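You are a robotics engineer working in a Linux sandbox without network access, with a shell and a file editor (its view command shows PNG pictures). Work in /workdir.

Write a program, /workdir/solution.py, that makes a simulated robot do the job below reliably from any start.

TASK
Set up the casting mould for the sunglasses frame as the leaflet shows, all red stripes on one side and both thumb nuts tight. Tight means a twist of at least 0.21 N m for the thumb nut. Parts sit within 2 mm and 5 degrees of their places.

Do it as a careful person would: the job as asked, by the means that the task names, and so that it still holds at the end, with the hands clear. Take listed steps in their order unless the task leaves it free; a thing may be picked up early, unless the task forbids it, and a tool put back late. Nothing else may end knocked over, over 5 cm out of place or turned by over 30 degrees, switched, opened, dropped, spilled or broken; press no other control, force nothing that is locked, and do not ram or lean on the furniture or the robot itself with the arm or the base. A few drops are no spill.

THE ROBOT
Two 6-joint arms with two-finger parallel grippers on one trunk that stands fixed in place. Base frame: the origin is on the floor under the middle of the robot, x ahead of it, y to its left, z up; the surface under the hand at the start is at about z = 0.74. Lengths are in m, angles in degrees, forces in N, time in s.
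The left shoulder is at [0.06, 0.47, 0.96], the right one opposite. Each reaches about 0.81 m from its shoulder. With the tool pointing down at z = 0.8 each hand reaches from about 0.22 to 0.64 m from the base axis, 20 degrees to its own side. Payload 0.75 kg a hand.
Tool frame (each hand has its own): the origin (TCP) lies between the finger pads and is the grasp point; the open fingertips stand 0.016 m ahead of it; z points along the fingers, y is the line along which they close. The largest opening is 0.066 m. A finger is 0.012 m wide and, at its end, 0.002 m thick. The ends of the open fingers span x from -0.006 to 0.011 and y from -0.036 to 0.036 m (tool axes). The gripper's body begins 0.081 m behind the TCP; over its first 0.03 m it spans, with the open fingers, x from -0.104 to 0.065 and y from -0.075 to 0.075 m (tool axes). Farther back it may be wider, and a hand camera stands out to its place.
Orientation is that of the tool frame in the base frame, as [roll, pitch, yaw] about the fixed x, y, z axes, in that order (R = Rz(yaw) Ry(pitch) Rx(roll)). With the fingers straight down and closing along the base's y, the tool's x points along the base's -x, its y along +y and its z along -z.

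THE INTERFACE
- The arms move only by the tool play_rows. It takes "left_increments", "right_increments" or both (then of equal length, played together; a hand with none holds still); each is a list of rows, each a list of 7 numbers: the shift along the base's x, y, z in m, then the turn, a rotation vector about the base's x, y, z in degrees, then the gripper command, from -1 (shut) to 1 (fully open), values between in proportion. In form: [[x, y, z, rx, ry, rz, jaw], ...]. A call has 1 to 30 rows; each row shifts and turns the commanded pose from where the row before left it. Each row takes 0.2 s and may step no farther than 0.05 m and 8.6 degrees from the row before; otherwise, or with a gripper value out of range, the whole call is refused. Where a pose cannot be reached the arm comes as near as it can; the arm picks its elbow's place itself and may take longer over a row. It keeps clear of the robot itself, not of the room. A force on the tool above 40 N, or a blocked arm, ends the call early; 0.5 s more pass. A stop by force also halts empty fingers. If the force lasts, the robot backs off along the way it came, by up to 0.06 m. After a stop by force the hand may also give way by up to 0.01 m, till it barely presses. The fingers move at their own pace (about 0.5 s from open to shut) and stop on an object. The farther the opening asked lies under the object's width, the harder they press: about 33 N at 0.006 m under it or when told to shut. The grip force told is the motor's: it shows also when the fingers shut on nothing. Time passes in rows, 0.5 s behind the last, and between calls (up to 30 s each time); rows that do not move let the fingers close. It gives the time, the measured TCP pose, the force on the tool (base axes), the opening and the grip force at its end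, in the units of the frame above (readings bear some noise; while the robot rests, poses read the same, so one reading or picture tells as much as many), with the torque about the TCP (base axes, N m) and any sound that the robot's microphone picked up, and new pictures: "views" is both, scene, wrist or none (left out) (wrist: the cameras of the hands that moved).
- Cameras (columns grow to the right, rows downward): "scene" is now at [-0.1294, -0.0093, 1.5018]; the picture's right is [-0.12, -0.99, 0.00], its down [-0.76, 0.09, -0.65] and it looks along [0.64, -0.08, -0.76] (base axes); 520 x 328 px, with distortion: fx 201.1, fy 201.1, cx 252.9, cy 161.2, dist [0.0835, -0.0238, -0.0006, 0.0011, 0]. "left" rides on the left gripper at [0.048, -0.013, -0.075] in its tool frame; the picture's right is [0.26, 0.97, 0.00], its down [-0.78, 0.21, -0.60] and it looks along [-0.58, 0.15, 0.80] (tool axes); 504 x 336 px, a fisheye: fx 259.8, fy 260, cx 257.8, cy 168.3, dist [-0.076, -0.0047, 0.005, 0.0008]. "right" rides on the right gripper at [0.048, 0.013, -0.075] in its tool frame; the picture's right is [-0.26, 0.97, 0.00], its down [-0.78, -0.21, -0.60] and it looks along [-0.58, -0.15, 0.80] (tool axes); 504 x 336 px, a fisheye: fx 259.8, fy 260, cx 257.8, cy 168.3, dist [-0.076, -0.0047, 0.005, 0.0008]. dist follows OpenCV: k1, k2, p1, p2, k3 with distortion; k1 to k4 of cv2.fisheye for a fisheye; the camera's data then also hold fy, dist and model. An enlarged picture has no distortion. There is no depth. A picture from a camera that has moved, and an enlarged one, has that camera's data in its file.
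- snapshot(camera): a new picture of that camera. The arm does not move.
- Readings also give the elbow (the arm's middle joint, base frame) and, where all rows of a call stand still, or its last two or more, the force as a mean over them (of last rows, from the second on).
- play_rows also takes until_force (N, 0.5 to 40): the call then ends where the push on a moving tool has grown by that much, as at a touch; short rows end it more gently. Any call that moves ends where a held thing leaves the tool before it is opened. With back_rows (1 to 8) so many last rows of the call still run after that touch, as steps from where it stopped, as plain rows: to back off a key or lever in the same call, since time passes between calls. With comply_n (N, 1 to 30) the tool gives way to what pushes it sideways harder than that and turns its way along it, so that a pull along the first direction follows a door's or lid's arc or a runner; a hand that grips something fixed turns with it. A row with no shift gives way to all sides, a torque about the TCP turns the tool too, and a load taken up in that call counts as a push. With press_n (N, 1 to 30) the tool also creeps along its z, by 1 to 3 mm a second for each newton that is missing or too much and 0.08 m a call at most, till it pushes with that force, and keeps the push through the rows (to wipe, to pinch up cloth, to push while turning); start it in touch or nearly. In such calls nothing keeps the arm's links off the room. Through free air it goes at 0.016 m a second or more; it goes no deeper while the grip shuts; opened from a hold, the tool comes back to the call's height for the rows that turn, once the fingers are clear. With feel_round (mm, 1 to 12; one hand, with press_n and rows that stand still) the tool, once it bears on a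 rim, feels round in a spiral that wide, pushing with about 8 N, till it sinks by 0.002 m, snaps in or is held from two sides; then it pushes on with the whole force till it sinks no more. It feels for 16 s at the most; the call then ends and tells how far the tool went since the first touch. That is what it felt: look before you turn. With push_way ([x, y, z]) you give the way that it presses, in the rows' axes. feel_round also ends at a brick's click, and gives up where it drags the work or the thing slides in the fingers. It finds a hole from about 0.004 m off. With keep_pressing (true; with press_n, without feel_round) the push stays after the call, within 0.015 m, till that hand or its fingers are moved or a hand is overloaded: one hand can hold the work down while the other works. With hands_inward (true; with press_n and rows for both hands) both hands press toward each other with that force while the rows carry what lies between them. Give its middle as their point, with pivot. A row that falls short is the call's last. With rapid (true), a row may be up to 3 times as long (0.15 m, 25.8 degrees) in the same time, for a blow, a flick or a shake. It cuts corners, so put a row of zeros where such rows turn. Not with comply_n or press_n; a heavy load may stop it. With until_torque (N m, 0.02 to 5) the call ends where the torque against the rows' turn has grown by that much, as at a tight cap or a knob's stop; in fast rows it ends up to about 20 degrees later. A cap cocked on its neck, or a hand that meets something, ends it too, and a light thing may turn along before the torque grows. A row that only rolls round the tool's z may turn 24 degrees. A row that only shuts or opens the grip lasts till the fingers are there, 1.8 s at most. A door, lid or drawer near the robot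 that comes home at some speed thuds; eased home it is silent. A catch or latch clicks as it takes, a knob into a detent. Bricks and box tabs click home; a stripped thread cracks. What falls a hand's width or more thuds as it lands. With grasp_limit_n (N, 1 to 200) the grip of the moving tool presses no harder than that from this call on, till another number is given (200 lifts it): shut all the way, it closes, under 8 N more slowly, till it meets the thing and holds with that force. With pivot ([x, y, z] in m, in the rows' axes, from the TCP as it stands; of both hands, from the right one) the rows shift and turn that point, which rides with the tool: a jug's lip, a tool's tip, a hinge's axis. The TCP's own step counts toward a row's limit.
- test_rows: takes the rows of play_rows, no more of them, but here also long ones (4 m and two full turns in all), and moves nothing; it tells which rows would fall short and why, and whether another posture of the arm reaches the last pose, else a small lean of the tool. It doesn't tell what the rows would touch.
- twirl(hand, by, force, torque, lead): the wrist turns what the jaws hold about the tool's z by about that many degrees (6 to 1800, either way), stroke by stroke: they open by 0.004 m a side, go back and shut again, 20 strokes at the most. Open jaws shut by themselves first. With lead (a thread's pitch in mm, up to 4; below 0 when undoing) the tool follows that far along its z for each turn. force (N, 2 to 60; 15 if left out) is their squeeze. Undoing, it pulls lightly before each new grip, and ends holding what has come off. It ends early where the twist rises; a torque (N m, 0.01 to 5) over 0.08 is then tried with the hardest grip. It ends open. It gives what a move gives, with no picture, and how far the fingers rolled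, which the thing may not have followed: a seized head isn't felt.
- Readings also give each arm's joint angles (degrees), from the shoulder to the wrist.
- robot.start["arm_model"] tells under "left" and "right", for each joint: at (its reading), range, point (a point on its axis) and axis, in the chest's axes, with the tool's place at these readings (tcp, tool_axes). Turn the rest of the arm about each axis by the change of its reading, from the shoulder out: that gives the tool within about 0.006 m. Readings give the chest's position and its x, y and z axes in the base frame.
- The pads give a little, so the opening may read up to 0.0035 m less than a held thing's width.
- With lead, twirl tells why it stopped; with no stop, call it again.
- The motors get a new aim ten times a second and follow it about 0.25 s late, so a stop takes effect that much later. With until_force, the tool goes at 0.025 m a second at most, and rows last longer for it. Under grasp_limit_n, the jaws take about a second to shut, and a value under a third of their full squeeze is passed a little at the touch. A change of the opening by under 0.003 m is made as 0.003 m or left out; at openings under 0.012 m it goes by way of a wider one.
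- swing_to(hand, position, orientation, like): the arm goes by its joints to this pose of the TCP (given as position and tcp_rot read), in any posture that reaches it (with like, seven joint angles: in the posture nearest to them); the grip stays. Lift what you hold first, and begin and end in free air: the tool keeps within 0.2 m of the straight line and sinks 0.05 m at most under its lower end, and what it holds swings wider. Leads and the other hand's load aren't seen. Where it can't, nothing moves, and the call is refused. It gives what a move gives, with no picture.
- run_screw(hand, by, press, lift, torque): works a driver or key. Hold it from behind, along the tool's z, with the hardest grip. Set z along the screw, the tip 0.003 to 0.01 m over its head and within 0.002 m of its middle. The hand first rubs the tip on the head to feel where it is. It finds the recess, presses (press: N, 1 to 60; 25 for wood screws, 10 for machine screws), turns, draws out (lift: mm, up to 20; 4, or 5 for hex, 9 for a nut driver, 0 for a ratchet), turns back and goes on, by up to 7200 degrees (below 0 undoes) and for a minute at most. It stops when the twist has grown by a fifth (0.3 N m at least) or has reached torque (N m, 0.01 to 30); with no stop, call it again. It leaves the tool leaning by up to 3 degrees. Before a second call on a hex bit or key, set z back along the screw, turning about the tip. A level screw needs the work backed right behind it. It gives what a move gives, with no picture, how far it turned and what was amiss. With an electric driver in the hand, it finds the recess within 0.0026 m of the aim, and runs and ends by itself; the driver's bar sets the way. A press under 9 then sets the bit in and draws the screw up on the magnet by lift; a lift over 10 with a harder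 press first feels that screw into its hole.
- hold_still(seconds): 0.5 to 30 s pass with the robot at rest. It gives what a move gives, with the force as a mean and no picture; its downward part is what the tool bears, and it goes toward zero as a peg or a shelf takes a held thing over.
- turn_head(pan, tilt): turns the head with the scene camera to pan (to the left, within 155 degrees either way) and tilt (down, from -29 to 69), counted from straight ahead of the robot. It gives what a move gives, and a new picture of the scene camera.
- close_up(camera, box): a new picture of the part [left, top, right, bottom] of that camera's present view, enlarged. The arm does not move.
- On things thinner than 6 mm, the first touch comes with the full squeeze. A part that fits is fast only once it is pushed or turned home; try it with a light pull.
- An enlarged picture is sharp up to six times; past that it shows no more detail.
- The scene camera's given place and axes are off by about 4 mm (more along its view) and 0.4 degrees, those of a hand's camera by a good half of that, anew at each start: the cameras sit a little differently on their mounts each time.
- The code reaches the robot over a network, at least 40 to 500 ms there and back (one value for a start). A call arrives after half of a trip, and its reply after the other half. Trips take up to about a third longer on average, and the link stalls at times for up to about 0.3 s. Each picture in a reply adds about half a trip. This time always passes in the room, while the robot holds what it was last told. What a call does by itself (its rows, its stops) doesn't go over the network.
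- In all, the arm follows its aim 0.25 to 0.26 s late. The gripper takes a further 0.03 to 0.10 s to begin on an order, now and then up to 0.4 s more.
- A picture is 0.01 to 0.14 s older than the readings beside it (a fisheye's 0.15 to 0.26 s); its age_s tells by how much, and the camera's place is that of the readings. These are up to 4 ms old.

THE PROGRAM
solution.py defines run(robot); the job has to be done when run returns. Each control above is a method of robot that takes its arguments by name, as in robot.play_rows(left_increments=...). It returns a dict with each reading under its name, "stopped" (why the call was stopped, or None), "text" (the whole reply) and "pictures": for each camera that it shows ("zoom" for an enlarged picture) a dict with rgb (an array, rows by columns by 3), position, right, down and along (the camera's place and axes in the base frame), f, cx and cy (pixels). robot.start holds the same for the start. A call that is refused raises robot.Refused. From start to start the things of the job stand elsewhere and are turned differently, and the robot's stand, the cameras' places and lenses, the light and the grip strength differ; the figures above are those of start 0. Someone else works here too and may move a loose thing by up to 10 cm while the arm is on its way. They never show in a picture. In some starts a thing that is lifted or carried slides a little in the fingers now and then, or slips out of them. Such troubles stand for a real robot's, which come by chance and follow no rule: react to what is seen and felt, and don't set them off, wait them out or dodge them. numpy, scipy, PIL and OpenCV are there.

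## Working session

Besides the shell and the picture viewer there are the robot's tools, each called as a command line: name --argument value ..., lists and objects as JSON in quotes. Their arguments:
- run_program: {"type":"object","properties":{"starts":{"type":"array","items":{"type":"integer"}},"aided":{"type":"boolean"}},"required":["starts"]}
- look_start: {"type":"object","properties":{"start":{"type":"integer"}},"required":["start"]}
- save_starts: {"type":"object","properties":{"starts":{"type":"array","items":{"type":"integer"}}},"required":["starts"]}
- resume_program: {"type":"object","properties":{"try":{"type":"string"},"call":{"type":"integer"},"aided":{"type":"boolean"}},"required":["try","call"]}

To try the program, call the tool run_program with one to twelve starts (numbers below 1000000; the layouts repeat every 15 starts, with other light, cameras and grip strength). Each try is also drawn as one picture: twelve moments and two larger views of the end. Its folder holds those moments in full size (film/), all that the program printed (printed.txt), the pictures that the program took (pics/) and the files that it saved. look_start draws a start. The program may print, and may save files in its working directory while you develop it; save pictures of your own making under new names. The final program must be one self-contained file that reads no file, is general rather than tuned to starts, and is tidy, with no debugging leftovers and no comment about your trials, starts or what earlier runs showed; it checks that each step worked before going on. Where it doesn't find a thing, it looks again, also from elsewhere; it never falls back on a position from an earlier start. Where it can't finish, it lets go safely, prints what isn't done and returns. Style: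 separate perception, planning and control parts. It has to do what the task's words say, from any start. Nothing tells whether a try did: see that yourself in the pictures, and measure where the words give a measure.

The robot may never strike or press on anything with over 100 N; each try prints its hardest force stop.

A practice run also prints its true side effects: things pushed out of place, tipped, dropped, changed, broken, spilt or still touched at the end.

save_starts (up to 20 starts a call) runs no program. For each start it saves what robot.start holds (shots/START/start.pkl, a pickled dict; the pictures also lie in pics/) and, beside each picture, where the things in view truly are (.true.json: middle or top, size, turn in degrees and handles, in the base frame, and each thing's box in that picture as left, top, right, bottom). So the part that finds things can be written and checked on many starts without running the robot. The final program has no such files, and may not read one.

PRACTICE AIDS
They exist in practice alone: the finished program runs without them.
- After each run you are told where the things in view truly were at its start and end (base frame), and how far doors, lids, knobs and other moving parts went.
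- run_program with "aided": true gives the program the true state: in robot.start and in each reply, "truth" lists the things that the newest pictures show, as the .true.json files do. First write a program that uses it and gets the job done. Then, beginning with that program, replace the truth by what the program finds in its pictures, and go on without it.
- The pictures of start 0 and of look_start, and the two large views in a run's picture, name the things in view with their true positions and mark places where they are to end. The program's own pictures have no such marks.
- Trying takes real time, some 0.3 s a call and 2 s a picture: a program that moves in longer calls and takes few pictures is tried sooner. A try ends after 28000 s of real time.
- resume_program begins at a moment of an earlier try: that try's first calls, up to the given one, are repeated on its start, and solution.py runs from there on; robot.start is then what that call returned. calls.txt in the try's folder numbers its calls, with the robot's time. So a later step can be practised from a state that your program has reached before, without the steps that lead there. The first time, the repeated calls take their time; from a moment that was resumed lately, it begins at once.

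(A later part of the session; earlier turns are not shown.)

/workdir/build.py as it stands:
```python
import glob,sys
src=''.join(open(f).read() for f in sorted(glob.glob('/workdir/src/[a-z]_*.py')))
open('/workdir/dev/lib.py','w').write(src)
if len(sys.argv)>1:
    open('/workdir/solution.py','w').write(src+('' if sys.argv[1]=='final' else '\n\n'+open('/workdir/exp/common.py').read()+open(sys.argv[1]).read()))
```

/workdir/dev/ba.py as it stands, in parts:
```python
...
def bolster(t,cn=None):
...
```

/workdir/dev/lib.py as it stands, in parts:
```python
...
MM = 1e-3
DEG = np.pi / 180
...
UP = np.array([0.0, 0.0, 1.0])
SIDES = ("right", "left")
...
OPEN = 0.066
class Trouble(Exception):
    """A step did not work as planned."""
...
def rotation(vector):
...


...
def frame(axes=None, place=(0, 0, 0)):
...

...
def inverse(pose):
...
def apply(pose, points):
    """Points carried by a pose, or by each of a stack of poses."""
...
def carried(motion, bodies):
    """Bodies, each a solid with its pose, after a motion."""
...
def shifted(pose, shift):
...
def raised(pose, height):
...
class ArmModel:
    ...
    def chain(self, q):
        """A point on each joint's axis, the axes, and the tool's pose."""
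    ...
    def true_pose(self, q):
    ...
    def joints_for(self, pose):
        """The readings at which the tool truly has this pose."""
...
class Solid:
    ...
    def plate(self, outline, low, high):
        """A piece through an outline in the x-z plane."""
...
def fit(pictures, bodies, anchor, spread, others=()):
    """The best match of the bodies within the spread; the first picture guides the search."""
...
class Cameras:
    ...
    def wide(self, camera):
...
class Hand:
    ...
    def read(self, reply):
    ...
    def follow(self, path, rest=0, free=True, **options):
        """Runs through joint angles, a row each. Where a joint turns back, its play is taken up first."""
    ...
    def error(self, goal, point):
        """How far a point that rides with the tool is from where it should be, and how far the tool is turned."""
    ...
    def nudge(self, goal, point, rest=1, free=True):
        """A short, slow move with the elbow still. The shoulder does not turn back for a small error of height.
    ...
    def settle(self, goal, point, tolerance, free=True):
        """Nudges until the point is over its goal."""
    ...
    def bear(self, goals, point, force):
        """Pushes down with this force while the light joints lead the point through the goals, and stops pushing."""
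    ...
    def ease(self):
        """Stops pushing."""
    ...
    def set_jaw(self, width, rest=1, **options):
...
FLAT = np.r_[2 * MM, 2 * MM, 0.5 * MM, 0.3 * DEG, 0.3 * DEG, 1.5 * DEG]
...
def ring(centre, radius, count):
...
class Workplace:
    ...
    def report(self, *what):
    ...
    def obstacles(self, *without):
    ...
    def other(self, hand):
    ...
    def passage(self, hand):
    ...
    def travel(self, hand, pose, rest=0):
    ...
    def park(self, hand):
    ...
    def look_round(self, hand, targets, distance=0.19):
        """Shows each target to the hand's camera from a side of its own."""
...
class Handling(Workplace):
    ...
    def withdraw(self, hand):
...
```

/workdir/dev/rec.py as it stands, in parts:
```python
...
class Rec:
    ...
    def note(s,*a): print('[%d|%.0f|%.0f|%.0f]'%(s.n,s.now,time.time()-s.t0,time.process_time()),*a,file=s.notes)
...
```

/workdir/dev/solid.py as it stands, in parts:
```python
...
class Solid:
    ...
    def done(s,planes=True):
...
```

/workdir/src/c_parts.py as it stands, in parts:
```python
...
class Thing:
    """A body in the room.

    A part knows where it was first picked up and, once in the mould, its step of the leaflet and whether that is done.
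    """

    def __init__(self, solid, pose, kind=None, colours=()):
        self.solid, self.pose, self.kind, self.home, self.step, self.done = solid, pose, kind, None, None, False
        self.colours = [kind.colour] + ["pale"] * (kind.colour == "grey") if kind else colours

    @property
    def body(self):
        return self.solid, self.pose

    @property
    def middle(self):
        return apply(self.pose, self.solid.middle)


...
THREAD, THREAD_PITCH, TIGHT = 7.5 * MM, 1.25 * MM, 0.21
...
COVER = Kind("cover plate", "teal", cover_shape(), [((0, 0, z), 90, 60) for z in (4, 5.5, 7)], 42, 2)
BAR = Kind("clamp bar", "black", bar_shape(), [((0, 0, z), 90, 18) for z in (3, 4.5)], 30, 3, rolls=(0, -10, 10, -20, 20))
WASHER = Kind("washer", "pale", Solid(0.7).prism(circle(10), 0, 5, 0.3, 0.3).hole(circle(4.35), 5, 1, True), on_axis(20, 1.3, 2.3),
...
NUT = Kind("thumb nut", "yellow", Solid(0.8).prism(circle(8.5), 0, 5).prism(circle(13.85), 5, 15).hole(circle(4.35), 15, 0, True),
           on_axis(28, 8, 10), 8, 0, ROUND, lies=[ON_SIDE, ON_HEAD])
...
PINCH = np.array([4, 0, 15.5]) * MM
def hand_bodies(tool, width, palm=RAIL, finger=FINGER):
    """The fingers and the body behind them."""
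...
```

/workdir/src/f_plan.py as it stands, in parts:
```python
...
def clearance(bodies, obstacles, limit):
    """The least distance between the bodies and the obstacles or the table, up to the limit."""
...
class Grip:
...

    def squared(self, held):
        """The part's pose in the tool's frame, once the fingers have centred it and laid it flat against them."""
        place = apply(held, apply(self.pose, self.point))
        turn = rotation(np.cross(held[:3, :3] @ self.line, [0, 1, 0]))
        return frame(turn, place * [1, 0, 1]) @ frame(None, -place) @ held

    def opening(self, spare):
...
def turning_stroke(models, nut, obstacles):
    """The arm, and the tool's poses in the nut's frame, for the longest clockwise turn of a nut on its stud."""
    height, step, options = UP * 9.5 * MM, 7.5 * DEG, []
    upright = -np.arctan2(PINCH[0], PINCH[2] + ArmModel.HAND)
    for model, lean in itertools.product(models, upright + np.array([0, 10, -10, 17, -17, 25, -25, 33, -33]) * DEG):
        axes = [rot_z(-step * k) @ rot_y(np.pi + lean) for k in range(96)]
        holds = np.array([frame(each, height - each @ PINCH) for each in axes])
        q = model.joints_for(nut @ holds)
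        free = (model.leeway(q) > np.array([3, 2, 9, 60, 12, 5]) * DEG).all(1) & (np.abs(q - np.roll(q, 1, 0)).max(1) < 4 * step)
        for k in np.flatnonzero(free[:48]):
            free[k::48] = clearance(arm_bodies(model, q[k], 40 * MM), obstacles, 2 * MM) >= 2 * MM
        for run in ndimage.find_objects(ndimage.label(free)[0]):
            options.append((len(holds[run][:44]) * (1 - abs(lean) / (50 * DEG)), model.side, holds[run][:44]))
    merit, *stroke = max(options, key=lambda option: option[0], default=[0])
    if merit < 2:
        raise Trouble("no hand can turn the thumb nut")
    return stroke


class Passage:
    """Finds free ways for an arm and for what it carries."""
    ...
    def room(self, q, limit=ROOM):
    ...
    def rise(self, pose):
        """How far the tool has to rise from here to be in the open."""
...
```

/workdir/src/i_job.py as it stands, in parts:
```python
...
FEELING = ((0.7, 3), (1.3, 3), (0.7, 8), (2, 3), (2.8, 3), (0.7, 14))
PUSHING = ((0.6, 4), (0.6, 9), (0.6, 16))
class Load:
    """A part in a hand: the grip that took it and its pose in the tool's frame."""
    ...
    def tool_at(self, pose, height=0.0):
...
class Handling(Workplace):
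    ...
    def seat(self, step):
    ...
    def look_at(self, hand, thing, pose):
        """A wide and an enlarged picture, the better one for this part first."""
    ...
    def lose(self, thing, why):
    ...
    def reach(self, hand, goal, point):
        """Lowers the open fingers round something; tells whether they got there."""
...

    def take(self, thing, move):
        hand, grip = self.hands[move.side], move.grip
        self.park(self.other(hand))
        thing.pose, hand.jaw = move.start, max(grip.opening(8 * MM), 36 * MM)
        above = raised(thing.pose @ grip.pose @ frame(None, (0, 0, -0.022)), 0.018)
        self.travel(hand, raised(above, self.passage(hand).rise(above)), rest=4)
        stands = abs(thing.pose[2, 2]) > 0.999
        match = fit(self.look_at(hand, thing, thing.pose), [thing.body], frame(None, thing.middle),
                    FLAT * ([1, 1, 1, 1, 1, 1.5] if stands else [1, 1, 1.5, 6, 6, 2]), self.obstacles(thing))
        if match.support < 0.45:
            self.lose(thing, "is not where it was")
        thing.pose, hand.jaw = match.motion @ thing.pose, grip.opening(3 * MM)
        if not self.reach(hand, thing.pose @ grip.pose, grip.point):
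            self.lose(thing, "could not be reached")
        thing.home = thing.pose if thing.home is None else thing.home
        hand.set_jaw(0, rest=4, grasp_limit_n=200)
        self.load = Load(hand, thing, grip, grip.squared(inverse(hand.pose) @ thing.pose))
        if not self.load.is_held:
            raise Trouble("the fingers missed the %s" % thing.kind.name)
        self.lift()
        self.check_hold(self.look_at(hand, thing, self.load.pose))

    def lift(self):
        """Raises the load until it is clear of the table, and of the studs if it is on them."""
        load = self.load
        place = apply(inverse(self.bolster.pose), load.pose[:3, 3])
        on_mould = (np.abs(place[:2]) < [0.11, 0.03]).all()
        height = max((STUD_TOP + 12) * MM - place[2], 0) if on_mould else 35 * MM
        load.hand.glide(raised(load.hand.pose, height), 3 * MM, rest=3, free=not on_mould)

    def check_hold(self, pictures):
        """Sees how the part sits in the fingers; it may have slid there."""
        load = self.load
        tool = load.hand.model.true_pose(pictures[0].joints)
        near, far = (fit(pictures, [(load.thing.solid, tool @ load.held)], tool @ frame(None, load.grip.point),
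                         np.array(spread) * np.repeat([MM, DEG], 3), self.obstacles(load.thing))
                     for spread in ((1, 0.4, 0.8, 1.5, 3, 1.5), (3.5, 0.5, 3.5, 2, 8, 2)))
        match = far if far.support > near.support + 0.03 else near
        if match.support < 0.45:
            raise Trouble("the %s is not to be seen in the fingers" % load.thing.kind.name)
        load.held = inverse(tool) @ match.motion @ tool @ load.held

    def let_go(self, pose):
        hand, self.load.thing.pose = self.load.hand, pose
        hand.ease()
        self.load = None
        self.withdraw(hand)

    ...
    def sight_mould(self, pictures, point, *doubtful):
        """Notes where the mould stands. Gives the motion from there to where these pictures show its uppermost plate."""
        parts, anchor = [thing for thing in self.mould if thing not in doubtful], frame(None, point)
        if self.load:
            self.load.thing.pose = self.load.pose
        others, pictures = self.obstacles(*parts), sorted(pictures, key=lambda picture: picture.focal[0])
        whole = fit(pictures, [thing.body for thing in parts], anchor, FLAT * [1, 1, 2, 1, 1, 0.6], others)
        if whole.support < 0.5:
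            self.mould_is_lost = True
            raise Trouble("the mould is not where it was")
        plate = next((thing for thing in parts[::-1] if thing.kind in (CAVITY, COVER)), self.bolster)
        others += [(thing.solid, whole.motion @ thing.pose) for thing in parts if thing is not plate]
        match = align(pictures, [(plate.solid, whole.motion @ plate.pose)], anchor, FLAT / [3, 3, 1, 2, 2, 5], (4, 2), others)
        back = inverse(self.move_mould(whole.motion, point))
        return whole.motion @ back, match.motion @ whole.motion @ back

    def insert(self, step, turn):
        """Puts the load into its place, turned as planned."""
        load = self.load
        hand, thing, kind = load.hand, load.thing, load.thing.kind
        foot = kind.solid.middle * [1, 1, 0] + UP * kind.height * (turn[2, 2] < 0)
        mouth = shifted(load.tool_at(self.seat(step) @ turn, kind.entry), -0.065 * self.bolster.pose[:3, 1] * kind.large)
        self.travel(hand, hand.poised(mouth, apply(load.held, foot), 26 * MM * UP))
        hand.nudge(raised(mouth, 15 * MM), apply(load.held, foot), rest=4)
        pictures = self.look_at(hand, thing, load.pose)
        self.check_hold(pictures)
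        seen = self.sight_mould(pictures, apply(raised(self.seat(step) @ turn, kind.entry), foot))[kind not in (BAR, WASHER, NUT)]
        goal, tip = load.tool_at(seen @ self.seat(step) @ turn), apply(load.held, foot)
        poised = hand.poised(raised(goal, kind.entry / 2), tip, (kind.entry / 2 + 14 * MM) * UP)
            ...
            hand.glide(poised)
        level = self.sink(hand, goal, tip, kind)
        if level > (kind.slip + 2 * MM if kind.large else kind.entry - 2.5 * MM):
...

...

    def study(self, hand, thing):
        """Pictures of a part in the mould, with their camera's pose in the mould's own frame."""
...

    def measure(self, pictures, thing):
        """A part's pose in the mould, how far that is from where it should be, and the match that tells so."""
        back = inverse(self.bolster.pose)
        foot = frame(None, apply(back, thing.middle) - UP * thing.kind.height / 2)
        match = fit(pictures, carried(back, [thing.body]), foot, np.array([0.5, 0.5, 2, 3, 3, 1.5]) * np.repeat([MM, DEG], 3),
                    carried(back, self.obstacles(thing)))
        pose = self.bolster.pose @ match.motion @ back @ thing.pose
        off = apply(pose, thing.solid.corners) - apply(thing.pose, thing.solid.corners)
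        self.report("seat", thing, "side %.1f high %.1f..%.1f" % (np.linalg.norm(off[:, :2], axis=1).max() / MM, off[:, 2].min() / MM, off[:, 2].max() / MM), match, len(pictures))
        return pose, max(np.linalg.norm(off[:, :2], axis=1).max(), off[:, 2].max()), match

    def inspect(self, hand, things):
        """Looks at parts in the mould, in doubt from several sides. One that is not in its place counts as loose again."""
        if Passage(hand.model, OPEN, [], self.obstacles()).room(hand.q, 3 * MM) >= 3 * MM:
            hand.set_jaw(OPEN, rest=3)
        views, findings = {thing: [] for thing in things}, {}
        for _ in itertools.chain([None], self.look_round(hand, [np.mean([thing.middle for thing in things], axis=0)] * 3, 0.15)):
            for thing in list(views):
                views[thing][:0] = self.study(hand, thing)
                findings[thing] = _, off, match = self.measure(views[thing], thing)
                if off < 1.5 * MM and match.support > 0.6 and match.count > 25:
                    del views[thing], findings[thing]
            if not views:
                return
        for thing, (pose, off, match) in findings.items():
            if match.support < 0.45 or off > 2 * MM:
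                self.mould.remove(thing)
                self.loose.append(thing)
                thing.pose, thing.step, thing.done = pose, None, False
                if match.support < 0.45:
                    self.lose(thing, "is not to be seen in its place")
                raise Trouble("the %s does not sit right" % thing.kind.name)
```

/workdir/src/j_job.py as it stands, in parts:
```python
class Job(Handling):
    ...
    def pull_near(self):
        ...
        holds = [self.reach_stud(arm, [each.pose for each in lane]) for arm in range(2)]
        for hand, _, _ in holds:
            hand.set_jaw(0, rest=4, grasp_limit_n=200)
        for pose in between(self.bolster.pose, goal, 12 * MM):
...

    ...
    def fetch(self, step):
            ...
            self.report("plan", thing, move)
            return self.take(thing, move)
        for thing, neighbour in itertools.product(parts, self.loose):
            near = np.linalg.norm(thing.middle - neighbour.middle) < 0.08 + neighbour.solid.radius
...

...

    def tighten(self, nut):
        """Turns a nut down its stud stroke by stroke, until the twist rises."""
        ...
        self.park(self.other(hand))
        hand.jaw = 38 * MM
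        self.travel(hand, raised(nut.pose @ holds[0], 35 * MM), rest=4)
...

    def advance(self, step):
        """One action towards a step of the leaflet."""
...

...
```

```bash
cd /workdir && cat > dev/ed.py <<'E'
def sub(f,a,b):
    f='/workdir/src/'+f;s=open(f).read(); assert s.count(a)==1,(f,a,s.count(a)); open(f,'w').write(s.replace(a,b))
def cut(f,a,b,new=''):
    f='/workdir/src/'+f;s=open(f).read(); assert s.count(a)==1,(f,a,s.count(a)); i=s.index(a); j=s.index(b,i) if b else len(s); open(f,'w').write(s[:i]+new+s[j:])
def calls(run,start):
    import pickle
    f=open('/workdir/runs/%03d_start%d/log.pk'%(run,start),'rb');L=[]
    try:
        while 1:L.append(pickle.load(f))
    except EOFError:return L
E
cd dev && python3 - <<'E'
from ed import *
i,j,f,c='i_job.py','j_job.py','f_plan.py','c_parts.py'
sub(c,'30, 3, rolls=(0, -10, 10, -20, 20))','30, 8, rolls=(0, -10, 10, -19, 19, -26, 26))')
sub(c,'''    def __init__(self, solid, pose, kind=None, colours=()):
        self.solid, self.pose, self.kind, self.home, self.step, self.done = solid, pose, kind, None, None, False
''','''    home, step, done, faults = None, None, False, 0

    def __init__(self, solid, pose, kind=None, colours=()):
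        self.solid, self.pose, self.kind = solid, pose, kind
''')
sub(c,'''A part knows where it was first picked up and, once in the mould, its step of the leaflet and whether that is done.''','''A part knows where it was first picked up, its step of the leaflet once it is in the mould, whether that is done,
    and how often it was found sitting badly.''')
sub(f,'''    def squared(self, held):
        """The part's pose in the tool's frame, once the fingers have centred it and laid it flat against them."""
        place = apply(held, apply(self.pose, self.point))
        turn = rotation(np.cross(held[:3, :3] @ self.line, [0, 1, 0]))
''','''    def squeezed(self, held, flat=True):
        """The part's pose in the tool's frame, once the fingers have centred it and, as a rule, laid it flat against them."""
        place = apply(held, apply(self.pose, self.point))
        turn = rotation(np.cross(held[:3, :3] @ self.line, [0, 1, 0]) * flat)
''')
cut(i,'    def take(self, thing, move):','    def lift(self):','''    def pinch(self, thing, move):
        """Shuts the fingers on a part. Gives the pictures that it was aimed at by."""
        hand, grip = self.hands[move.side], move.grip
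        self.park(self.other(hand))
        thing.pose, hand.jaw = move.start, max(grip.opening(8 * MM), 36 * MM)
        above = raised(thing.pose @ grip.pose @ frame(None, (0, 0, -0.022)), 0.018)
        self.travel(hand, raised(above, self.passage(hand).rise(above)), rest=4)
        pictures, stands = self.look_at(hand, thing, thing.pose), abs(thing.pose[2, 2]) > 0.999
        match = fit(pictures, [thing.body], frame(None, thing.middle),
                    FLAT * ([1, 1, 1, 1, 1, 1.5] if stands else [1, 1, 1.5, 6, 6, 2]), self.obstacles(thing))
        if match.support < 0.45:
            self.lose(thing, "is not where it was")
        thing.pose, hand.jaw = match.motion @ thing.pose, grip.opening(3 * MM)
        if not self.reach(hand, thing.pose @ grip.pose, grip.point):
            self.lose(thing, "could not be reached")
        thing.home = thing.pose if thing.home is None else thing.home
        hand.set_jaw(0, rest=4)
        self.load = Load(hand, thing, grip, grip.squeezed(inverse(hand.pose) @ thing.pose))
        if not self.load.is_held:
            raise Trouble("the fingers missed the %s" % thing.kind.name)
        return pictures

    def take(self, thing, move):
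        self.pinch(thing, move)
        askew = move.grip.squeezed(inverse(self.load.hand.pose) @ thing.pose, flat=False)
        self.lift()
        self.check_hold(self.look_at(self.load.hand, thing, self.load.pose), askew)

''')
cut(i,'    def check_hold(self, pictures):','    def let_go(','''    def check_hold(self, pictures, *other_guesses):
        """Sees how the part sits in the fingers; it may have slid there."""
        load, options = self.load, []
        tool = load.hand.model.true_pose(pictures[0].joints)
        guesses = [(load.held, (1, 0.4, 0.8, 1.5, 3, 1.5), 0.03), (load.held, (3.5, 0.5, 3.5, 2, 8, 2), 0)]
        for held, spread, bonus in guesses + [(held, (2, 0.5, 1.5, 4, 3, 1.5), 0) for held in other_guesses]:
            match = fit(pictures, [(load.thing.solid, tool @ held)], tool @ frame(None, load.grip.point),
                        np.array(spread) * np.repeat([MM, DEG], 3), self.obstacles(load.thing))
            options.append((match.support + bonus, inverse(tool) @ match.motion @ tool @ held))
        support, held = max(options, key=lambda option: option[0])
        if support < 0.5:
            raise Trouble("the %s is not to be seen in the fingers" % load.thing.kind.name)
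        load.held = held

''')
sub(i,'''        whole = fit(pictures, [thing.body for thing in parts], anchor, FLAT * [1, 1, 2, 1, 1, 0.6], others)
        if whole.support < 0.5:
''','''        bodies = [thing.body for thing in parts]
        whole = fit(pictures, bodies, anchor, FLAT * [1, 1, 2, 1, 1, 0.6], others)
        if whole.support < 0.64:
            whole = max(whole, fit(pictures, bodies, anchor, FLAT * [4, 4, 2, 1, 1, 2.5], others), key=lambda match: match.support)
        if whole.support < 0.55:
''')
cut(i,'        level = self.sink(hand, goal, tip, kind)','    def study(','''        end = max(THREAD * (kind is NUT), self.headroom(goal))
        level, goal = self.sink(hand, goal, tip, kind.entry, end)
        if level > (kind.slip + 2 * MM if kind.large else kind.entry - 2.5 * MM) + THREAD * (kind is NUT):
            raise Trouble("the %s does not go into its place" % kind.name)
        self.leave(step, turn, raised(goal, end))

    def headroom(self, goal):
        """How far above its goal the hand has to stop, lest the fingertips meet the mould."""
        load = self.load
        return next((height for height in np.arange(0, load.thing.kind.slip, 1 * MM) if clearance(
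            hand_bodies(raised(goal, height), load.hand.width), self.obstacles(load.thing), 1 * MM) > 0), load.thing.kind.slip)

    def sink(self, hand, goal, tip, entry, end):
        """Lowers a part from the mouth of its place, feeling about where it does not go on.

        Gives the height at which it has stopped, and the goal as the place has guided it.
        """
        hand.nudge(raised(goal, entry + 8 * MM), tip)
        hand.settle(raised(goal, entry + 3.5 * MM), tip, 0.4 * MM)
        self.report("near", None, hand.error(raised(goal, entry), tip))
        level = entry + THREAD * (end == THREAD)
        while level > end + 1.5 * MM:
            needed = max(level - 2.2 * MM, end + 1.5 * MM)
            hand.nudge(raised(goal, max(level - (4 if level > entry - 3 * MM else 7) * MM, end - 1 * MM)), tip, free=False)
            self.report("sink", None, hand.error(goal, tip))
            for radius, force in FEELING if hand.error(goal, tip)[2] > end + 3.5 * MM else PUSHING:
                if hand.error(goal, tip)[2] > needed:
                    hand.bear([shifted(goal, offset) for offset in ring(0, radius * MM, 10) + [0]], tip, force)
                    self.report("bear", None, radius, force, hand.error(goal, tip))
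            level = hand.error(goal, tip)[2]
            if level > needed:
                break
            goal = shifted(goal, hand.error(goal, tip)[:3] * [0.3, 0.3, 0])
        hand.bear([goal], tip, 4)
        self.report("home", None, hand.error(goal, tip))
        return hand.error(goal, tip)[2], goal

    def leave(self, step, turn, goal):
        """Lets go of a part in its place. It would wedge if the fingers still drew it aside."""
        hand, thing, point = self.load.hand, self.load.thing, self.load.grip.point
        for _ in range(0 if thing.kind.large else 4):
            if np.hypot(*hand.error(goal, point)[:2]) > 0.6 * MM:
                hand.bear([goal], point, 2)
                self.report("centre", None, hand.error(goal, point))
        self.let_go(raised(self.seat(step) @ turn, THREAD * (thing.kind is NUT)))
        self.loose.remove(thing)
        self.mould.append(thing)
        thing.step, thing.done = step, thing.kind is not NUT
        self.inspect(hand, [thing])

    def set_upright(self, thing, move, step):
        """Rights a part that leans in its place. If it is wedged there, pulling it out would lift the plate."""
        seen = self.sight_mould(self.pinch(thing, move), thing.middle)[1]
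        turn = max(thing.kind.alike, key=lambda turn: np.sum((self.seat(step) @ turn * thing.pose)[:3, :3]))
        goal = self.load.tool_at(seen @ self.seat(step) @ turn)
        self.load.hand.bear([goal], move.grip.point, 4)
        self.leave(step, turn, goal)

''')
cut(i,'    def measure(self, pictures, thing):',None,'''    def measure(self, pictures, thing):
        """A part's pose in the mould, what share of its tolerance it is off its place, and the match that tells so."""
        back = inverse(self.bolster.pose)
        foot = frame(None, apply(back, thing.middle) - UP * thing.kind.height / 2)
        match = fit(pictures, carried(back, [thing.body]), foot, np.array([0.5, 0.5, 2, 3, 3, 1.5]) * np.repeat([MM, DEG], 3),
                    carried(back, self.obstacles(thing)))
        pose = self.bolster.pose @ match.motion @ back @ thing.pose
        off, lean = apply(pose, thing.solid.corners) - apply(thing.pose, thing.solid.corners), np.hypot(*match.motion[:2, 2])
        self.report("seat", thing, "side %.1f high %.1f..%.1f lean %.1f" % (np.linalg.norm(off[:, :2], axis=1).max() / MM, off[:, 2].min() / MM, off[:, 2].max() / MM, lean / DEG), match, len(pictures))
        return pose, max(np.linalg.norm(off[:, :2], axis=1).max() / (2 * MM), off[:, 2].max() / (2 * MM), lean / (3 * DEG)), match

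    def inspect(self, hand, things):
        """Looks at parts in the mould, in doubt from several sides. One that is not in its place counts as loose again."""
        if Passage(hand.model, OPEN, [], self.obstacles()).room(hand.q, 3 * MM) >= 3 * MM:
            hand.set_jaw(OPEN, rest=3)
        views, findings = {thing: [] for thing in things}, {}
        for _ in itertools.chain([None], self.look_round(hand, [np.mean([thing.middle for thing in things], axis=0)] * 3, 0.15)):
            for thing in list(views):
                views[thing][:0] = self.study(hand, thing)
                findings[thing] = _, off, match = self.measure(views[thing], thing)
                if off < 0.75 and match.support > 0.6 and match.count > 25:
                    del views[thing], findings[thing]
            if not views:
                return
        for thing, (pose, off, match) in findings.items():
            if match.support < 0.45 or off > 1 + 0.2 * thing.faults:
                self.mould.remove(thing)
                self.loose.append(thing)
                thing.pose, thing.step, thing.done, thing.faults = pose, None, False, thing.faults + 1
                if match.support < 0.45:
                    self.lose(thing, "is not to be seen in its place")
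                raise Trouble("the %s does not sit right" % thing.kind.name)
''')
sub(i,'level = entry + THREAD * (end == THREAD)','level = entry')
sub(i,'''        if level > (kind.slip + 2 * MM if kind.large else kind.entry - 2.5 * MM) + THREAD * (kind is NUT):
''','''        if level > (kind.slip + 2 * MM if kind.large else end + kind.entry - 2.5 * MM):
''')
sub(j,'''            return self.take(thing, move)
''','''            in_place = np.linalg.norm(thing.middle - apply(seat, kind.solid.middle)) < 3 * MM and kind.is_slender
            return self.set_upright(thing, move, step) if in_place else self.take(thing, move)
''')
sub(j,' and kind.is_slender',' and not kind.large')
sub(j,'''        for hand, _, _ in holds:
            hand.set_jaw(0, rest=4, grasp_limit_n=200)''','''        for hand, _, _ in holds:
            hand.set_jaw(0, rest=4)''')
sub(f,'height, step, options = UP * 9.5 * MM, 7.5 * DEG, []','step, options = 7.5 * DEG, []')
sub(f,'frame(each, height - each @ PINCH)','frame(each, -each @ PINCH)')
cut(j,'        hand.jaw = 38 * MM','    def advance(','''        hand.jaw = 40 * MM
        self.travel(hand, raised(nut.pose @ holds[0], 40 * MM), rest=4)
        seen = self.sight_mould(self.look_at(hand, nut, nut.pose), nut.middle, nut)[0]
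        if not self.reach(hand, seen @ nut.pose @ holds[0], PINCH):
            raise Trouble("the fingers do not get round the thumb nut")
        for _ in range(int(12 * 48 / len(holds))):
            hand.set_jaw(0, rest=4)
            before = hand.torque
            path = hand.model.joints_for(seen @ nut.pose @ holds)
            stopped = hand.follow(path[1:] - path[0] + hand.q, 1, False, until_torque=0.2)
            self.report("turned", nut, stopped, before[2], hand.torque[2], hand.force, hand.width, hand.q[5] / DEG)
            if stopped:
                return hand, holds, seen
            hand.ease()
            hand.set_jaw(38 * MM, rest=3)
            hand.follow(path[-2::-1] - path[-1] + hand.q, 4)
            pose, _, match = self.measure(self.study(hand, nut), nut)
            self.report("nut", nut, (pose[:3, 3] - self.seat(nut.step)[:3, 3]) / MM, self.bolster.pose[:2, 3] / MM)
            nut.pose = raised(nut.pose, np.clip(pose[2, 3] - nut.pose[2, 3], -2 * MM, 0))
            hand.settle(seen @ nut.pose @ holds[0], PINCH, 0.6 * MM)
        return hand, holds, seen

''')
E
cd ..; grep -n "squared" src/*.py; cat > exp/n.py <<'E'
def body(J,r):
    nut=[t for t in J.mould if t.kind is NUT][-1]
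    hand,holds,seen=J.tighten(nut);s=hand.side
    def look():
        J.cameras.wide(s);T=[t for t in r.truth if 'nut' in t['name'] and t['centre'][2]>.79];return T
    r.note('NUT',look())
    for limit in(.15,.2,.25,.3,.35,.45,.6,5):
        hand.ease();hand.set_jaw(38*MM,rest=3)
        path=hand.model.joints_for(seen@nut.pose@holds)
        k=np.abs(path[:,5]-hand.q[5]).argmin()
        if k>25: hand.follow(path[k-1:4:-1],4);k=5
        J.study(hand,nut);hand.settle(seen@nut.pose@holds[k],PINCH,.6*MM)
        hand.set_jaw(0,rest=5);t0=hand.torque[2];q0=hand.q[5];g=r.last['r'][s+'_grasp_force']
        path=hand.model.joints_for(seen@nut.pose@holds)
        fine=np.concatenate([np.linspace(path[i],path[i+1],4)[1:] for i in range(k,k+8)])
        st=hand.follow(fine-path[k]+hand.q,3,False,until_torque=limit)
        r.note('LIMIT',limit,'grip',g,'t0',t0,'t',hand.torque[2],'turned %.1f'%((hand.q[5]-q0)/DEG),'w',hand.width,st,[(t.get('turn',t.get('yaw')),t['centre']) for t in look()],r.last['r']['text'][-200:] if 0 else '')
    r.note('DONE')
E
ls runs/025_start7/state_03*; echo -n /workdir/runs/025_start7/state_0379.pk > exp/from.txt; python3 build.py exp/n.py
```

```text
runs/025_start7/state_0309.pk
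runs/025_start7/state_0346.pk
runs/025_start7/state_0379.pk
```

resume_program --try "025_start7" --call 379 --aided true

```text
start 7: the program ran to its end; ended at 966 s after 90 calls; force stops 0; side effects: mould nut is still touched; picture: runs/026_start7/film.png
truly, at the start (base frame, m): cavity plate middle [0.446, 0.26, 0.766], turned -81.0 degrees; cover plate middle [0.542, 0.274, 0.765], turned -81.0 degrees; clamp bar middle [0.621, 0.286, 0.763], turned -81.0 degrees; blue lens core middle [0.5, -0.463, 0.758], turned 180.0 degrees; yellow lens core middle [0.41, -0.311, 0.763], turned 82.0 degrees; nose core middle [0.649, -0.252, 0.747], turned -77.0 degrees; hinge insert middle [0.366, -0.446, 0.751], turned 76.0 degrees; guide pin middle [0.367, -0.285, 0.751], turned -19.0 degrees; core pin middle [0.464, -0.387, 0.759], turned -90.0 degrees; thick washer middle [0.521, -0.233, 0.761], turned -90.0 degrees; vent riser middle [0.647, -0.402, 0.746], turned -84.0 degrees; hinge insert middle [0.464, -0.264, 0.756], turned -90.0 degrees; guide pin middle [0.464, -0.346, 0.756], turned -90.0 degrees; core pin middle [0.497, -0.193, 0.754], turned -99.0 degrees; thick washer middle [0.521, -0.289, 0.761], turned -90.0 degrees; vent riser middle [0.587, -0.403, 0.767], turned -90.0 degrees
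truly, at the end (base frame, m): cavity plate middle [0.426, 0.009, 0.761], turned -104.0 degrees; cover plate middle [0.426, 0.01, 0.774], turned -104.0 degrees; clamp bar middle [0.427, 0.01, 0.784], turned -105.0 degrees; blue lens core middle [0.5, -0.463, 0.758], turned 180.0 degrees; yellow lens core middle [0.41, -0.311, 0.763], turned 82.0 degrees; nose core middle [0.649, -0.252, 0.747], turned -77.0 degrees; thick washer middle [0.402, -0.084, 0.791], turned 3.0 degrees; vent riser middle [0.647, -0.402, 0.746], turned -84.0 degrees; thick washer middle [0.451, 0.103, 0.791], turned 18.0 degrees; vent riser middle [0.587, -0.403, 0.767], turned -90.0 degrees; pouring funnel middle [0.587, -0.325, 0.767], turned -90.0 degrees; thumb nut middle [0.451, 0.104, 0.801], turned 53.0 degrees; thumb nut middle [0.417, -0.19, 0.752], turned 1.0 degrees; bolster plate middle [0.427, 0.01, 0.775], turned -104.0 degrees; left mould parts board middle [0.533, 0.279, 0.749], turned -82.0 degrees; right mould parts board middle [0.499, -0.325, 0.751], turned -90.0 degrees
```

```bash
cd /workdir; grep -vE "nudge|fit |TRUTH|  seat|STATE" runs/026_start7/notes.txt | sed -E 's/^\[([0-9]+)\|[0-9|]+\] */\1 /; s/ +/ /g; s/; the commanded[a-z ]*//g' | cut -c1-330; grep TRUTH runs/026_start7/notes.txt | cut -c1-110 | uniq -f1 | head -20
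```

```text
0 /workdir/runs/026_start7
379 RESUMED /workdir/runs/025_start7/state_0379.pk
379 stroke thumb nut left 43 1.0633726377548842
390 pinch [-0.57 0.85 0.61] [0.24 0.24 0. ]
393 turned thumb nut None 0.0 0.1 [-7.3 7.8 1.5] 0.0266 156.62435472599267
399 nut thumb nut [-1.38 0.37 6.22] [401.63 -41.81]
406 turned thumb nut None 0.11 0.07 [-10.5 12.6 -0.2] 0.0266 156.67226058384267
412 nut thumb nut [-1.05 0.16 5.41] [401.9 -41.32]
416 turned thumb nut None -0.02 0.14 [-3.8 4. 1.1] 0.0266 156.30999008562938
422 nut thumb nut [-0.46 0.42 3.85] [401.89 -41.46]
427 turned thumb nut None 0.03 0.11 [-3.5 2.4 0.9] 0.0266 156.24154638897053
433 nut thumb nut [-0.69 0.35 2.75] [400.84 -41.07]
437 turned thumb nut None 0.03 0.11 [-9.6 10.9 0.1] 0.0266 155.78608008193007
443 nut thumb nut [-0.64 0.42 1.5 ] [401.15 -40.7 ]
447 turned thumb nut None -0.02 0.09 [-11.1 12.5 -0.7] 0.0266 155.69145210444904
453 nut thumb nut [ 0. -0. 1.5] [411.81 -24.02]
463 turned thumb nut None 0.08 0.14 [-7.8 0.8 6.1] 0.0 163.48553928834755
469 FAIL sight_mould:1829 < study:1912 < tighten:2088 < body:2150 Trouble('the mould is not where it was')
469 end
[399|781|59|3] TRUTH
```

```bash
cd /workdir/dev && python3 - <<'E'
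from ed import *
import numpy as np,cv2,glob
L=calls(26,7)
for n in range(443,470):
    c=L[n-379];r=c['r'];s='left'
    if s+'_position' in r and c['name']=='play_rows': print(n,[(len(v)) for k,v in c['kw'].items() if isinstance(v,list)],r[s+'_position'],r[s+'_width'],r[s+'_grasp_force'],r[s+'_contact_force'],r[s+'_ft_torque'],r[s+'_joint angles'][3:])
im=[cv2.imread(glob.glob(f'/workdir/runs/026_start7/dbg_{n:04d}_sight*')[0]) for n in (443,453)]
cv2.imwrite('/workdir/v/a.png',np.hstack([i[:336,:504] for i in im]))
E
grep -E "^\[453" ../runs/026_start7/notes.txt | cut -c1-140
```

```text
444 [5] [0.3935, 0.0647, 0.8091] 0.0375 0.1 [-6.4, 7.6, 2.3] [-0.15, -0.16, -0.04] [63.1, -0.6, 74.0, 159.7]
445 [4] [0.3931, 0.0645, 0.809] 0.0266 26.6 [-8.2, 8.9, 2.7] [-0.22, -0.59, -0.02] [63.1, -0.4, 74.1, 159.7]
446 [30] [0.3928, 0.0581, 0.8071] 0.0266 27.2 [3.4, -5.5, 5.3] [-0.21, -0.45, 0.05] [63.7, 1.2, 71.9, -65.9]
447 [13] [0.3908, 0.0627, 0.8073] 0.0266 27.1 [-11.1, 12.5, -0.7] [-0.33, -0.3, 0.09] [63.2, 0.8, 73.8, -155.7]
448 [2] [0.3909, 0.0627, 0.8073] 0.0266 27.3 [2.4, -1.6, 3.3] [0.46, 0.12, 0.0] [63.2, 0.8, 73.8, -155.7]
449 [3] [0.3905, 0.0626, 0.8071] 0.0375 0.0 [1.0, -0.9, 2.5] [0.25, 0.07, -0.01] [63.2, 0.9, 73.8, -155.7]
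450 [30] [0.3879, 0.0598, 0.8042] 0.0372 0.0 [-4.8, -1.7, 2.6] [0.25, 0.31, -0.13] [64.0, -0.5, 72.5, 69.7]
451 [16] [0.3842, 0.0512, 0.8117] 0.0367 0.1 [-2.7, -6.5, 4.0] [-0.2, -0.28, -0.24] [62.1, 1.0, 73.9, 158.8]
454 [30] [0.395, 0.0665, 0.812] 0.0353 0.1 [2.2, -25.9, 7.2] [0.3, -0.29, -0.18] [62.4, 0.2, 75.0, 152.4]
455 [1] [0.3951, 0.0667, 0.812] 0.0353 0.0 [2.3, -26.2, 8.2] [0.36, -0.26, -0.21] [62.5, 0.2, 75.0, 152.3]
456 [19] [0.4125, 0.0822, 0.8125] 0.0361 0.1 [-18.6, 6.5, 3.2] [-0.21, -0.45, -0.16] [62.2, -0.7, 75.5, 152.0]
457 [3] [0.4127, 0.0823, 0.8126] 0.0361 0.0 [-7.8, -2.0, 8.6] [0.38, 0.09, -0.11] [62.2, -0.7, 75.4, 152.3]
458 [3] [0.4133, 0.0816, 0.8125] 0.0361 0.2 [-4.2, -7.8, 11.4] [0.51, -0.09, 0.03] [62.2, -0.7, 75.1, 152.4]
459 [3] [0.4134, 0.0814, 0.8125] 0.0361 0.0 [-16.2, 5.4, 8.8] [-0.09, -0.58, 0.04] [62.2, -0.7, 75.1, 152.3]
460 [3] [0.4134, 0.0813, 0.8125] 0.0361 0.1 [-16.3, 8.2, 9.2] [-0.15, -0.59, 0.03] [62.2, -0.7, 75.1, 152.3]
461 [4] [0.4215, 0.0905, 0.8074] 0.0 20.4 [-0.8, -0.3, 4.8] [0.14, 0.29, 0.08] [62.2, -1.4, 75.1, 152.1]
462 [30] [0.4208, 0.0887, 0.8024] 0.0 20.2 [-19.9, 12.0, 1.8] [-0.24, -0.41, 0.04] [63.8, 1.6, 72.6, -74.6]
463 [13] [0.4213, 0.0951, 0.8054] 0.0 20.5 [-7.8, 0.8, 6.1] [0.06, 0.14, 0.14] [61.9, 0.2, 76.2, -163.6]
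464 [2] [0.4213, 0.095, 0.8056] 0.0 20.3 [-15.1, 6.5, 3.8] [-0.14, -0.48, -0.08] [61.8, 0.8, 76.3, -164.2]
465 [3] [0.4116, 0.0867, 0.8059] 0.0372 0.1 [-8.5, 1.2, 0.5] [-0.26, -0.29, 0.08] [61.8, 1.6, 76.4, -164.0]
466 [30] [0.425, 0.096, 0.7987] 0.0378 0.0 [5.5, -8.9, 1.1] [0.09, 0.3, -0.1] [63.8, -0.1, 72.9, 60.6]
467 [16] [0.4161, 0.0883, 0.807] 0.037 0.0 [-13.7, 3.9, 2.3] [-0.19, -0.45, -0.17] [61.8, 0.9, 76.0, 150.7]
[453|921|306|6]      fit sight_mould mm [-3.29 -0.82 -2.72] deg [-0.19  0.08 -3.36] sup 0.28 n 1413
[453|921|307|7]      fit sight_mould mm [18.63 16.32  0.45] deg [-0.1  -0.45 -4.71] sup 0.69 n 1094
[453|921|307|7]      fit measure mm [0. 0. 0.] deg [0. 0. 0.] sup 0.00 n 0
[453|921|307|7]   seat thumb nut side 0.0 high 0.0..0.0 lean 0.0 sup 0.00 n 0 2
[453|921|307|7] TRUTH
[453|921|307|7]   nut thumb nut [ 0.  -0.   1.5] [411.81 -24.02]
[453|921|307|7] TRUTH
```

View /workdir/v/a.png

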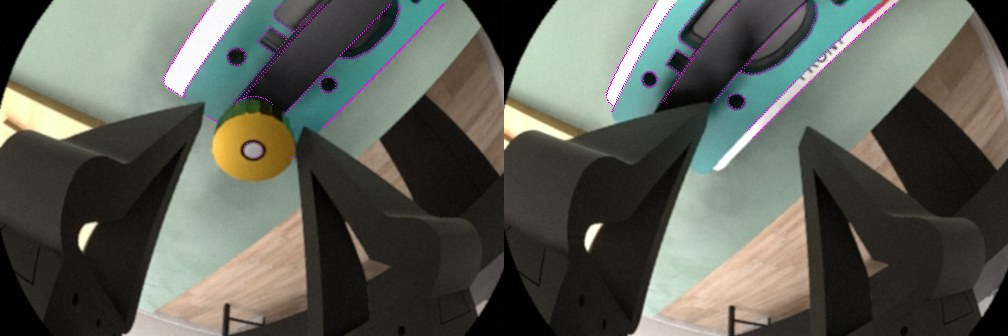

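```bash
cd /workdir/dev && python3 - <<'E'
from ed import *
j,f='j_job.py','f_plan.py'
sub(f,'frame(each, -each @ PINCH)','frame(each, UP * 2.5 * MM - each @ PINCH)')
cut(j,'    def tighten(self, nut):','    def advance(','''    def tighten(self, nut, twist=0.2):
        """Gives a nut one stroke down its stud. It is tight when it has stopped the stroke at its seat."""
        side, holds = turning_stroke([self.models[side] for side in SIDES], nut.pose, self.obstacles(nut))
        hand, seat = self.hands[side], self.seat(nut.step)
        self.report("stroke", nut, side, len(holds), np.arccos(-holds[0][2, 2]) / DEG)
        self.park(self.other(hand))
        hand.jaw = 40 * MM
        self.travel(hand, raised(nut.pose @ holds[0], 36 * MM), rest=4)
        pictures = self.look_at(hand, nut, nut.pose)
        seen = self.sight_mould(pictures, nut.middle, nut)[0]
        match = fit(pictures, [(nut.solid, seen @ nut.pose)], seen @ nut.pose, FLAT * [0.3, 0.3, 3, 1, 1, 1], carried(seen, self.obstacles(nut)))
        if match.support < 0.5:
            raise Trouble("the thumb nut is not to be seen on its stud")
        height = np.clip(apply(match.motion, nut.middle)[2] - NUT.height / 2 - seat[2, 3], 0, THREAD)
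        nut.pose = raised(nut.pose, seat[2, 3] + height - nut.pose[2, 3])
        self.report("nut", nut, height / MM, self.bolster.pose[:2, 3] / MM, match)
        if not self.reach(hand, seen @ nut.pose @ holds[0], PINCH):
            raise Trouble("the fingers do not get round the thumb nut")
        hand.set_jaw(0, rest=4)
        if abs(hand.width - 26.7 * MM) > 2.5 * MM:
            raise Trouble("the fingers missed the thumb nut")
        path, before = hand.model.joints_for(seen @ nut.pose @ holds), hand.torque
        stopped = hand.follow(path[1:] - path[0] + hand.q, 1, False, until_torque=twist)
        self.report("turned", nut, stopped, before[2], hand.torque[2], hand.force, hand.width, hand.q[5] / DEG)
        if stopped:
            return hand, holds, seen
        hand.ease()
        self.withdraw(hand)

''')
E
cd ..; sed -i 's/^    hand,holds,seen=J.tighten(nut);s=hand.side/    for k in range(10):\n        out=J.tighten(nut)\n        if out: break\n    hand,holds,seen=out;s=hand.side/' exp/n.py; sed -i 's/hand.set_jaw(38\*MM,rest=3)/hand.set_jaw(46*MM,rest=3)/; s/if k>25: hand.follow(path\[k-1:4:-1\],4);k=5/if k>25: hand.glide(raised(hand.pose,30*MM));hand.sweep(hand.model.joints_for(raised(seen@nut.pose@holds[3],30*MM)),rest=4);k=3;J.study(hand,nut);J.reach(hand,seen@nut.pose@holds[k],PINCH)/' exp/n.py; python3 build.py exp/n.py
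```

```text
(no output)
```

resume_program --try "025_start7" --call 379 --aided true

```text
start 7: the program ran to its end; ended at 1222 s after 220 calls; force stops 0; side effects: mould nut is still touched; picture: runs/027_start7/film.png
truly, at the start (base frame, m): cavity plate middle [0.446, 0.26, 0.766], turned -81.0 degrees; cover plate middle [0.542, 0.274, 0.765], turned -81.0 degrees; clamp bar middle [0.621, 0.286, 0.763], turned -81.0 degrees; blue lens core middle [0.5, -0.463, 0.758], turned 180.0 degrees; yellow lens core middle [0.41, -0.311, 0.763], turned 82.0 degrees; nose core middle [0.649, -0.252, 0.747], turned -77.0 degrees; hinge insert middle [0.366, -0.446, 0.751], turned 76.0 degrees; guide pin middle [0.367, -0.285, 0.751], turned -19.0 degrees; core pin middle [0.464, -0.387, 0.759], turned -90.0 degrees; thick washer middle [0.521, -0.233, 0.761], turned -90.0 degrees; vent riser middle [0.647, -0.402, 0.746], turned -84.0 degrees; hinge insert middle [0.464, -0.264, 0.756], turned -90.0 degrees; guide pin middle [0.464, -0.346, 0.756], turned -90.0 degrees; core pin middle [0.497, -0.193, 0.754], turned -99.0 degrees; thick washer middle [0.521, -0.289, 0.761], turned -90.0 degrees; vent riser middle [0.587, -0.403, 0.767], turned -90.0 degrees
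truly, at the end (base frame, m): cavity plate middle [0.39, -0.042, 0.761], turned -91.0 degrees; cover plate middle [0.39, -0.042, 0.774], turned -91.0 degrees; clamp bar middle [0.39, -0.042, 0.784], turned -91.0 degrees; blue lens core middle [0.5, -0.463, 0.758], turned 180.0 degrees; yellow lens core middle [0.41, -0.311, 0.763], turned 82.0 degrees; nose core middle [0.649, -0.252, 0.747], turned -77.0 degrees; hinge insert middle [0.366, -0.446, 0.751], turned 76.0 degrees; guide pin middle [0.367, -0.285, 0.751], turned -19.0 degrees; core pin middle [0.464, -0.387, 0.759], turned -90.0 degrees; thick washer middle [0.388, -0.138, 0.791], turned 12.0 degrees; hinge insert middle [0.464, -0.264, 0.756], turned -90.0 degrees; core pin middle [0.497, -0.193, 0.754], turned -99.0 degrees; thick washer middle [0.391, 0.055, 0.79], turned 29.0 degrees; vent riser middle [0.587, -0.403, 0.767], turned -90.0 degrees; pouring funnel middle [0.587, -0.325, 0.767], turned -90.0 degrees; thumb nut middle [0.391, 0.055, 0.8], turned -126.0 degrees
```

```bash
cd /workdir && grep -vE "nudge|fit |TRUTH|  seat|STATE|stroke" runs/027_start7/notes.txt | sed -E 's/^\[([0-9]+)\|[0-9|]+\] */\1 /; s/ +/ /g; s/; the commanded[a-z ]*//g' | cut -c1-330
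```

```text
0 /workdir/runs/027_start7
379 RESUMED /workdir/runs/025_start7/state_0379.pk
384 nut thumb nut 7.277006486039794 [401.86 -42.22] sup 0.66 n 422
392 pinch [-0.9 0.89 -1.17] [ 0.23 0.4 -0.21]
395 turned thumb nut None -0.04 0.11 [-7.4 8.3 0.3] 0.0266 156.85123264967157
403 nut thumb nut 5.817115054033928 [401.53 -41.82] sup 0.71 n 424
411 pinch [-0.98 0.95 -2.07] [0.92 0.68 0.18]
414 turned thumb nut None -0.01 0.11 [-3.8 2. 2.8] 0.0266 155.7443378235131
422 nut thumb nut 4.661450742976969 [401.01 -41.33] sup 0.68 n 424
429 pinch [-0.81 0.67 -1.3 ] [ 0.6 0.54 -0.12]
432 turned thumb nut None 0.04 0.07 [-0.9 1.5 3.4] 0.0266 156.02561558783074
440 nut thumb nut 3.897409074171465 [400.91 -41.37] sup 0.72 n 422
447 pinch [-0.12 0.89 -0.36] [-0.17 -0. 0.06]
450 turned thumb nut None 0.02 0.09 [ 7.8 -8.7 6. ] 0.0266 155.77505423424682
458 nut thumb nut 2.5216106627085066 [400.75 -41.09] sup 0.70 n 422
464 pinch [-0.41 0.93 -0.8 ] [ 0.28 0.36 -0.11]
467 turned thumb nut None 0.0 0.1 [ 0.6 -1.7 3.6] 0.0266 156.0689485327326
475 nut thumb nut 1.6643981999824309 [400.79 -40.79] sup 0.73 n 416
482 pinch [-0.6 -0.2 0.71] [-0.02 0.02 0. ]
485 turned thumb nut None 0.02 0.11 [-7.1 9.2 1.4] 0.0266 155.66924858418767
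492 nut thumb nut 0.39789272496160155 [400.56 -41.02] sup 0.71 n 422
497 pinch [-0.21 0.49 0. ] [0.5 0.1 0.08]
500 STOPPED play_rows stopped in row 10 (left hand): the torque grew by the amount asked
500 turned thumb nut stopped in row 10 (left hand): the torque grew by the amount asked0.07 -0.18 [-3.2 5.3 -1.4] 0.0266 132.1819379009314
501 NUT [{'name': 'thumb nut', 'centre': [0.391, 0.055, 0.8], 'size': [0.028, 0.028, 0.015], 'yaw': -118.0, 'tilt': 0, 'foot_top_z': [0.793, 0.808]}]
516 pinch [-0.84 0.81 -1.07] [0.76 0.7 0.04]
521 STOPPED play_rows stopped in row 3 (left hand): the torque grew by the amount asked
522 LIMIT 0.15 grip 26.9 t0 0.01 t -0.22 turned 1.4 w 0.0266 stopped in row 3 (left hand): the torque grew by the amount asked[(-118.0, [0.391, 0.055, 0.8])] 
531 STOPPED play_rows stopped in row 10 (left hand): the torque grew by the amount asked
532 LIMIT 0.2 grip 27.1 t0 0.11 t -0.15 turned 22.5 w 0.0269 stopped in row 10 (left hand): the torque grew by the amount asked[(-119.0, [0.392, 0.055, 0.8])] 
540 LIMIT 0.25 grip 26.6 t0 0.09 t 0.19 turned 60.2 w 0.0269 None [(-121.0, [0.395, 0.054, 0.802])] 
553 LIMIT 0.3 grip 27.5 t0 0.02 t 0.26 turned 59.5 w 0.0266 None [(-122.0, [0.393, 0.055, 0.8])] 
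561 LIMIT 0.35 grip 27.1 t0 0.15 t 0.29 turned 59.1 w 0.0266 None [(-124.0, [0.393, 0.055, 0.8])] 
574 pinch [ 0.39 -0.51 0.72] [-0.07 0.03 -0.06]
581 LIMIT 0.45 grip 26.9 t0 0.01 t 0.13 turned 59.0 w 0.0241 None [(-124.0, [0.392, 0.055, 0.8])] 
590 LIMIT 0.6 grip 27.5 t0 -0.04 t 0.35 turned 59.3 w 0.0269 None [(-125.0, [0.391, 0.055, 0.8])] 
599 LIMIT 5 grip 27.2 t0 0.01 t 0.17 turned 59.6 w 0.0266 None [(-126.0, [0.391, 0.055, 0.8])] 
599 DONE
599 end
```

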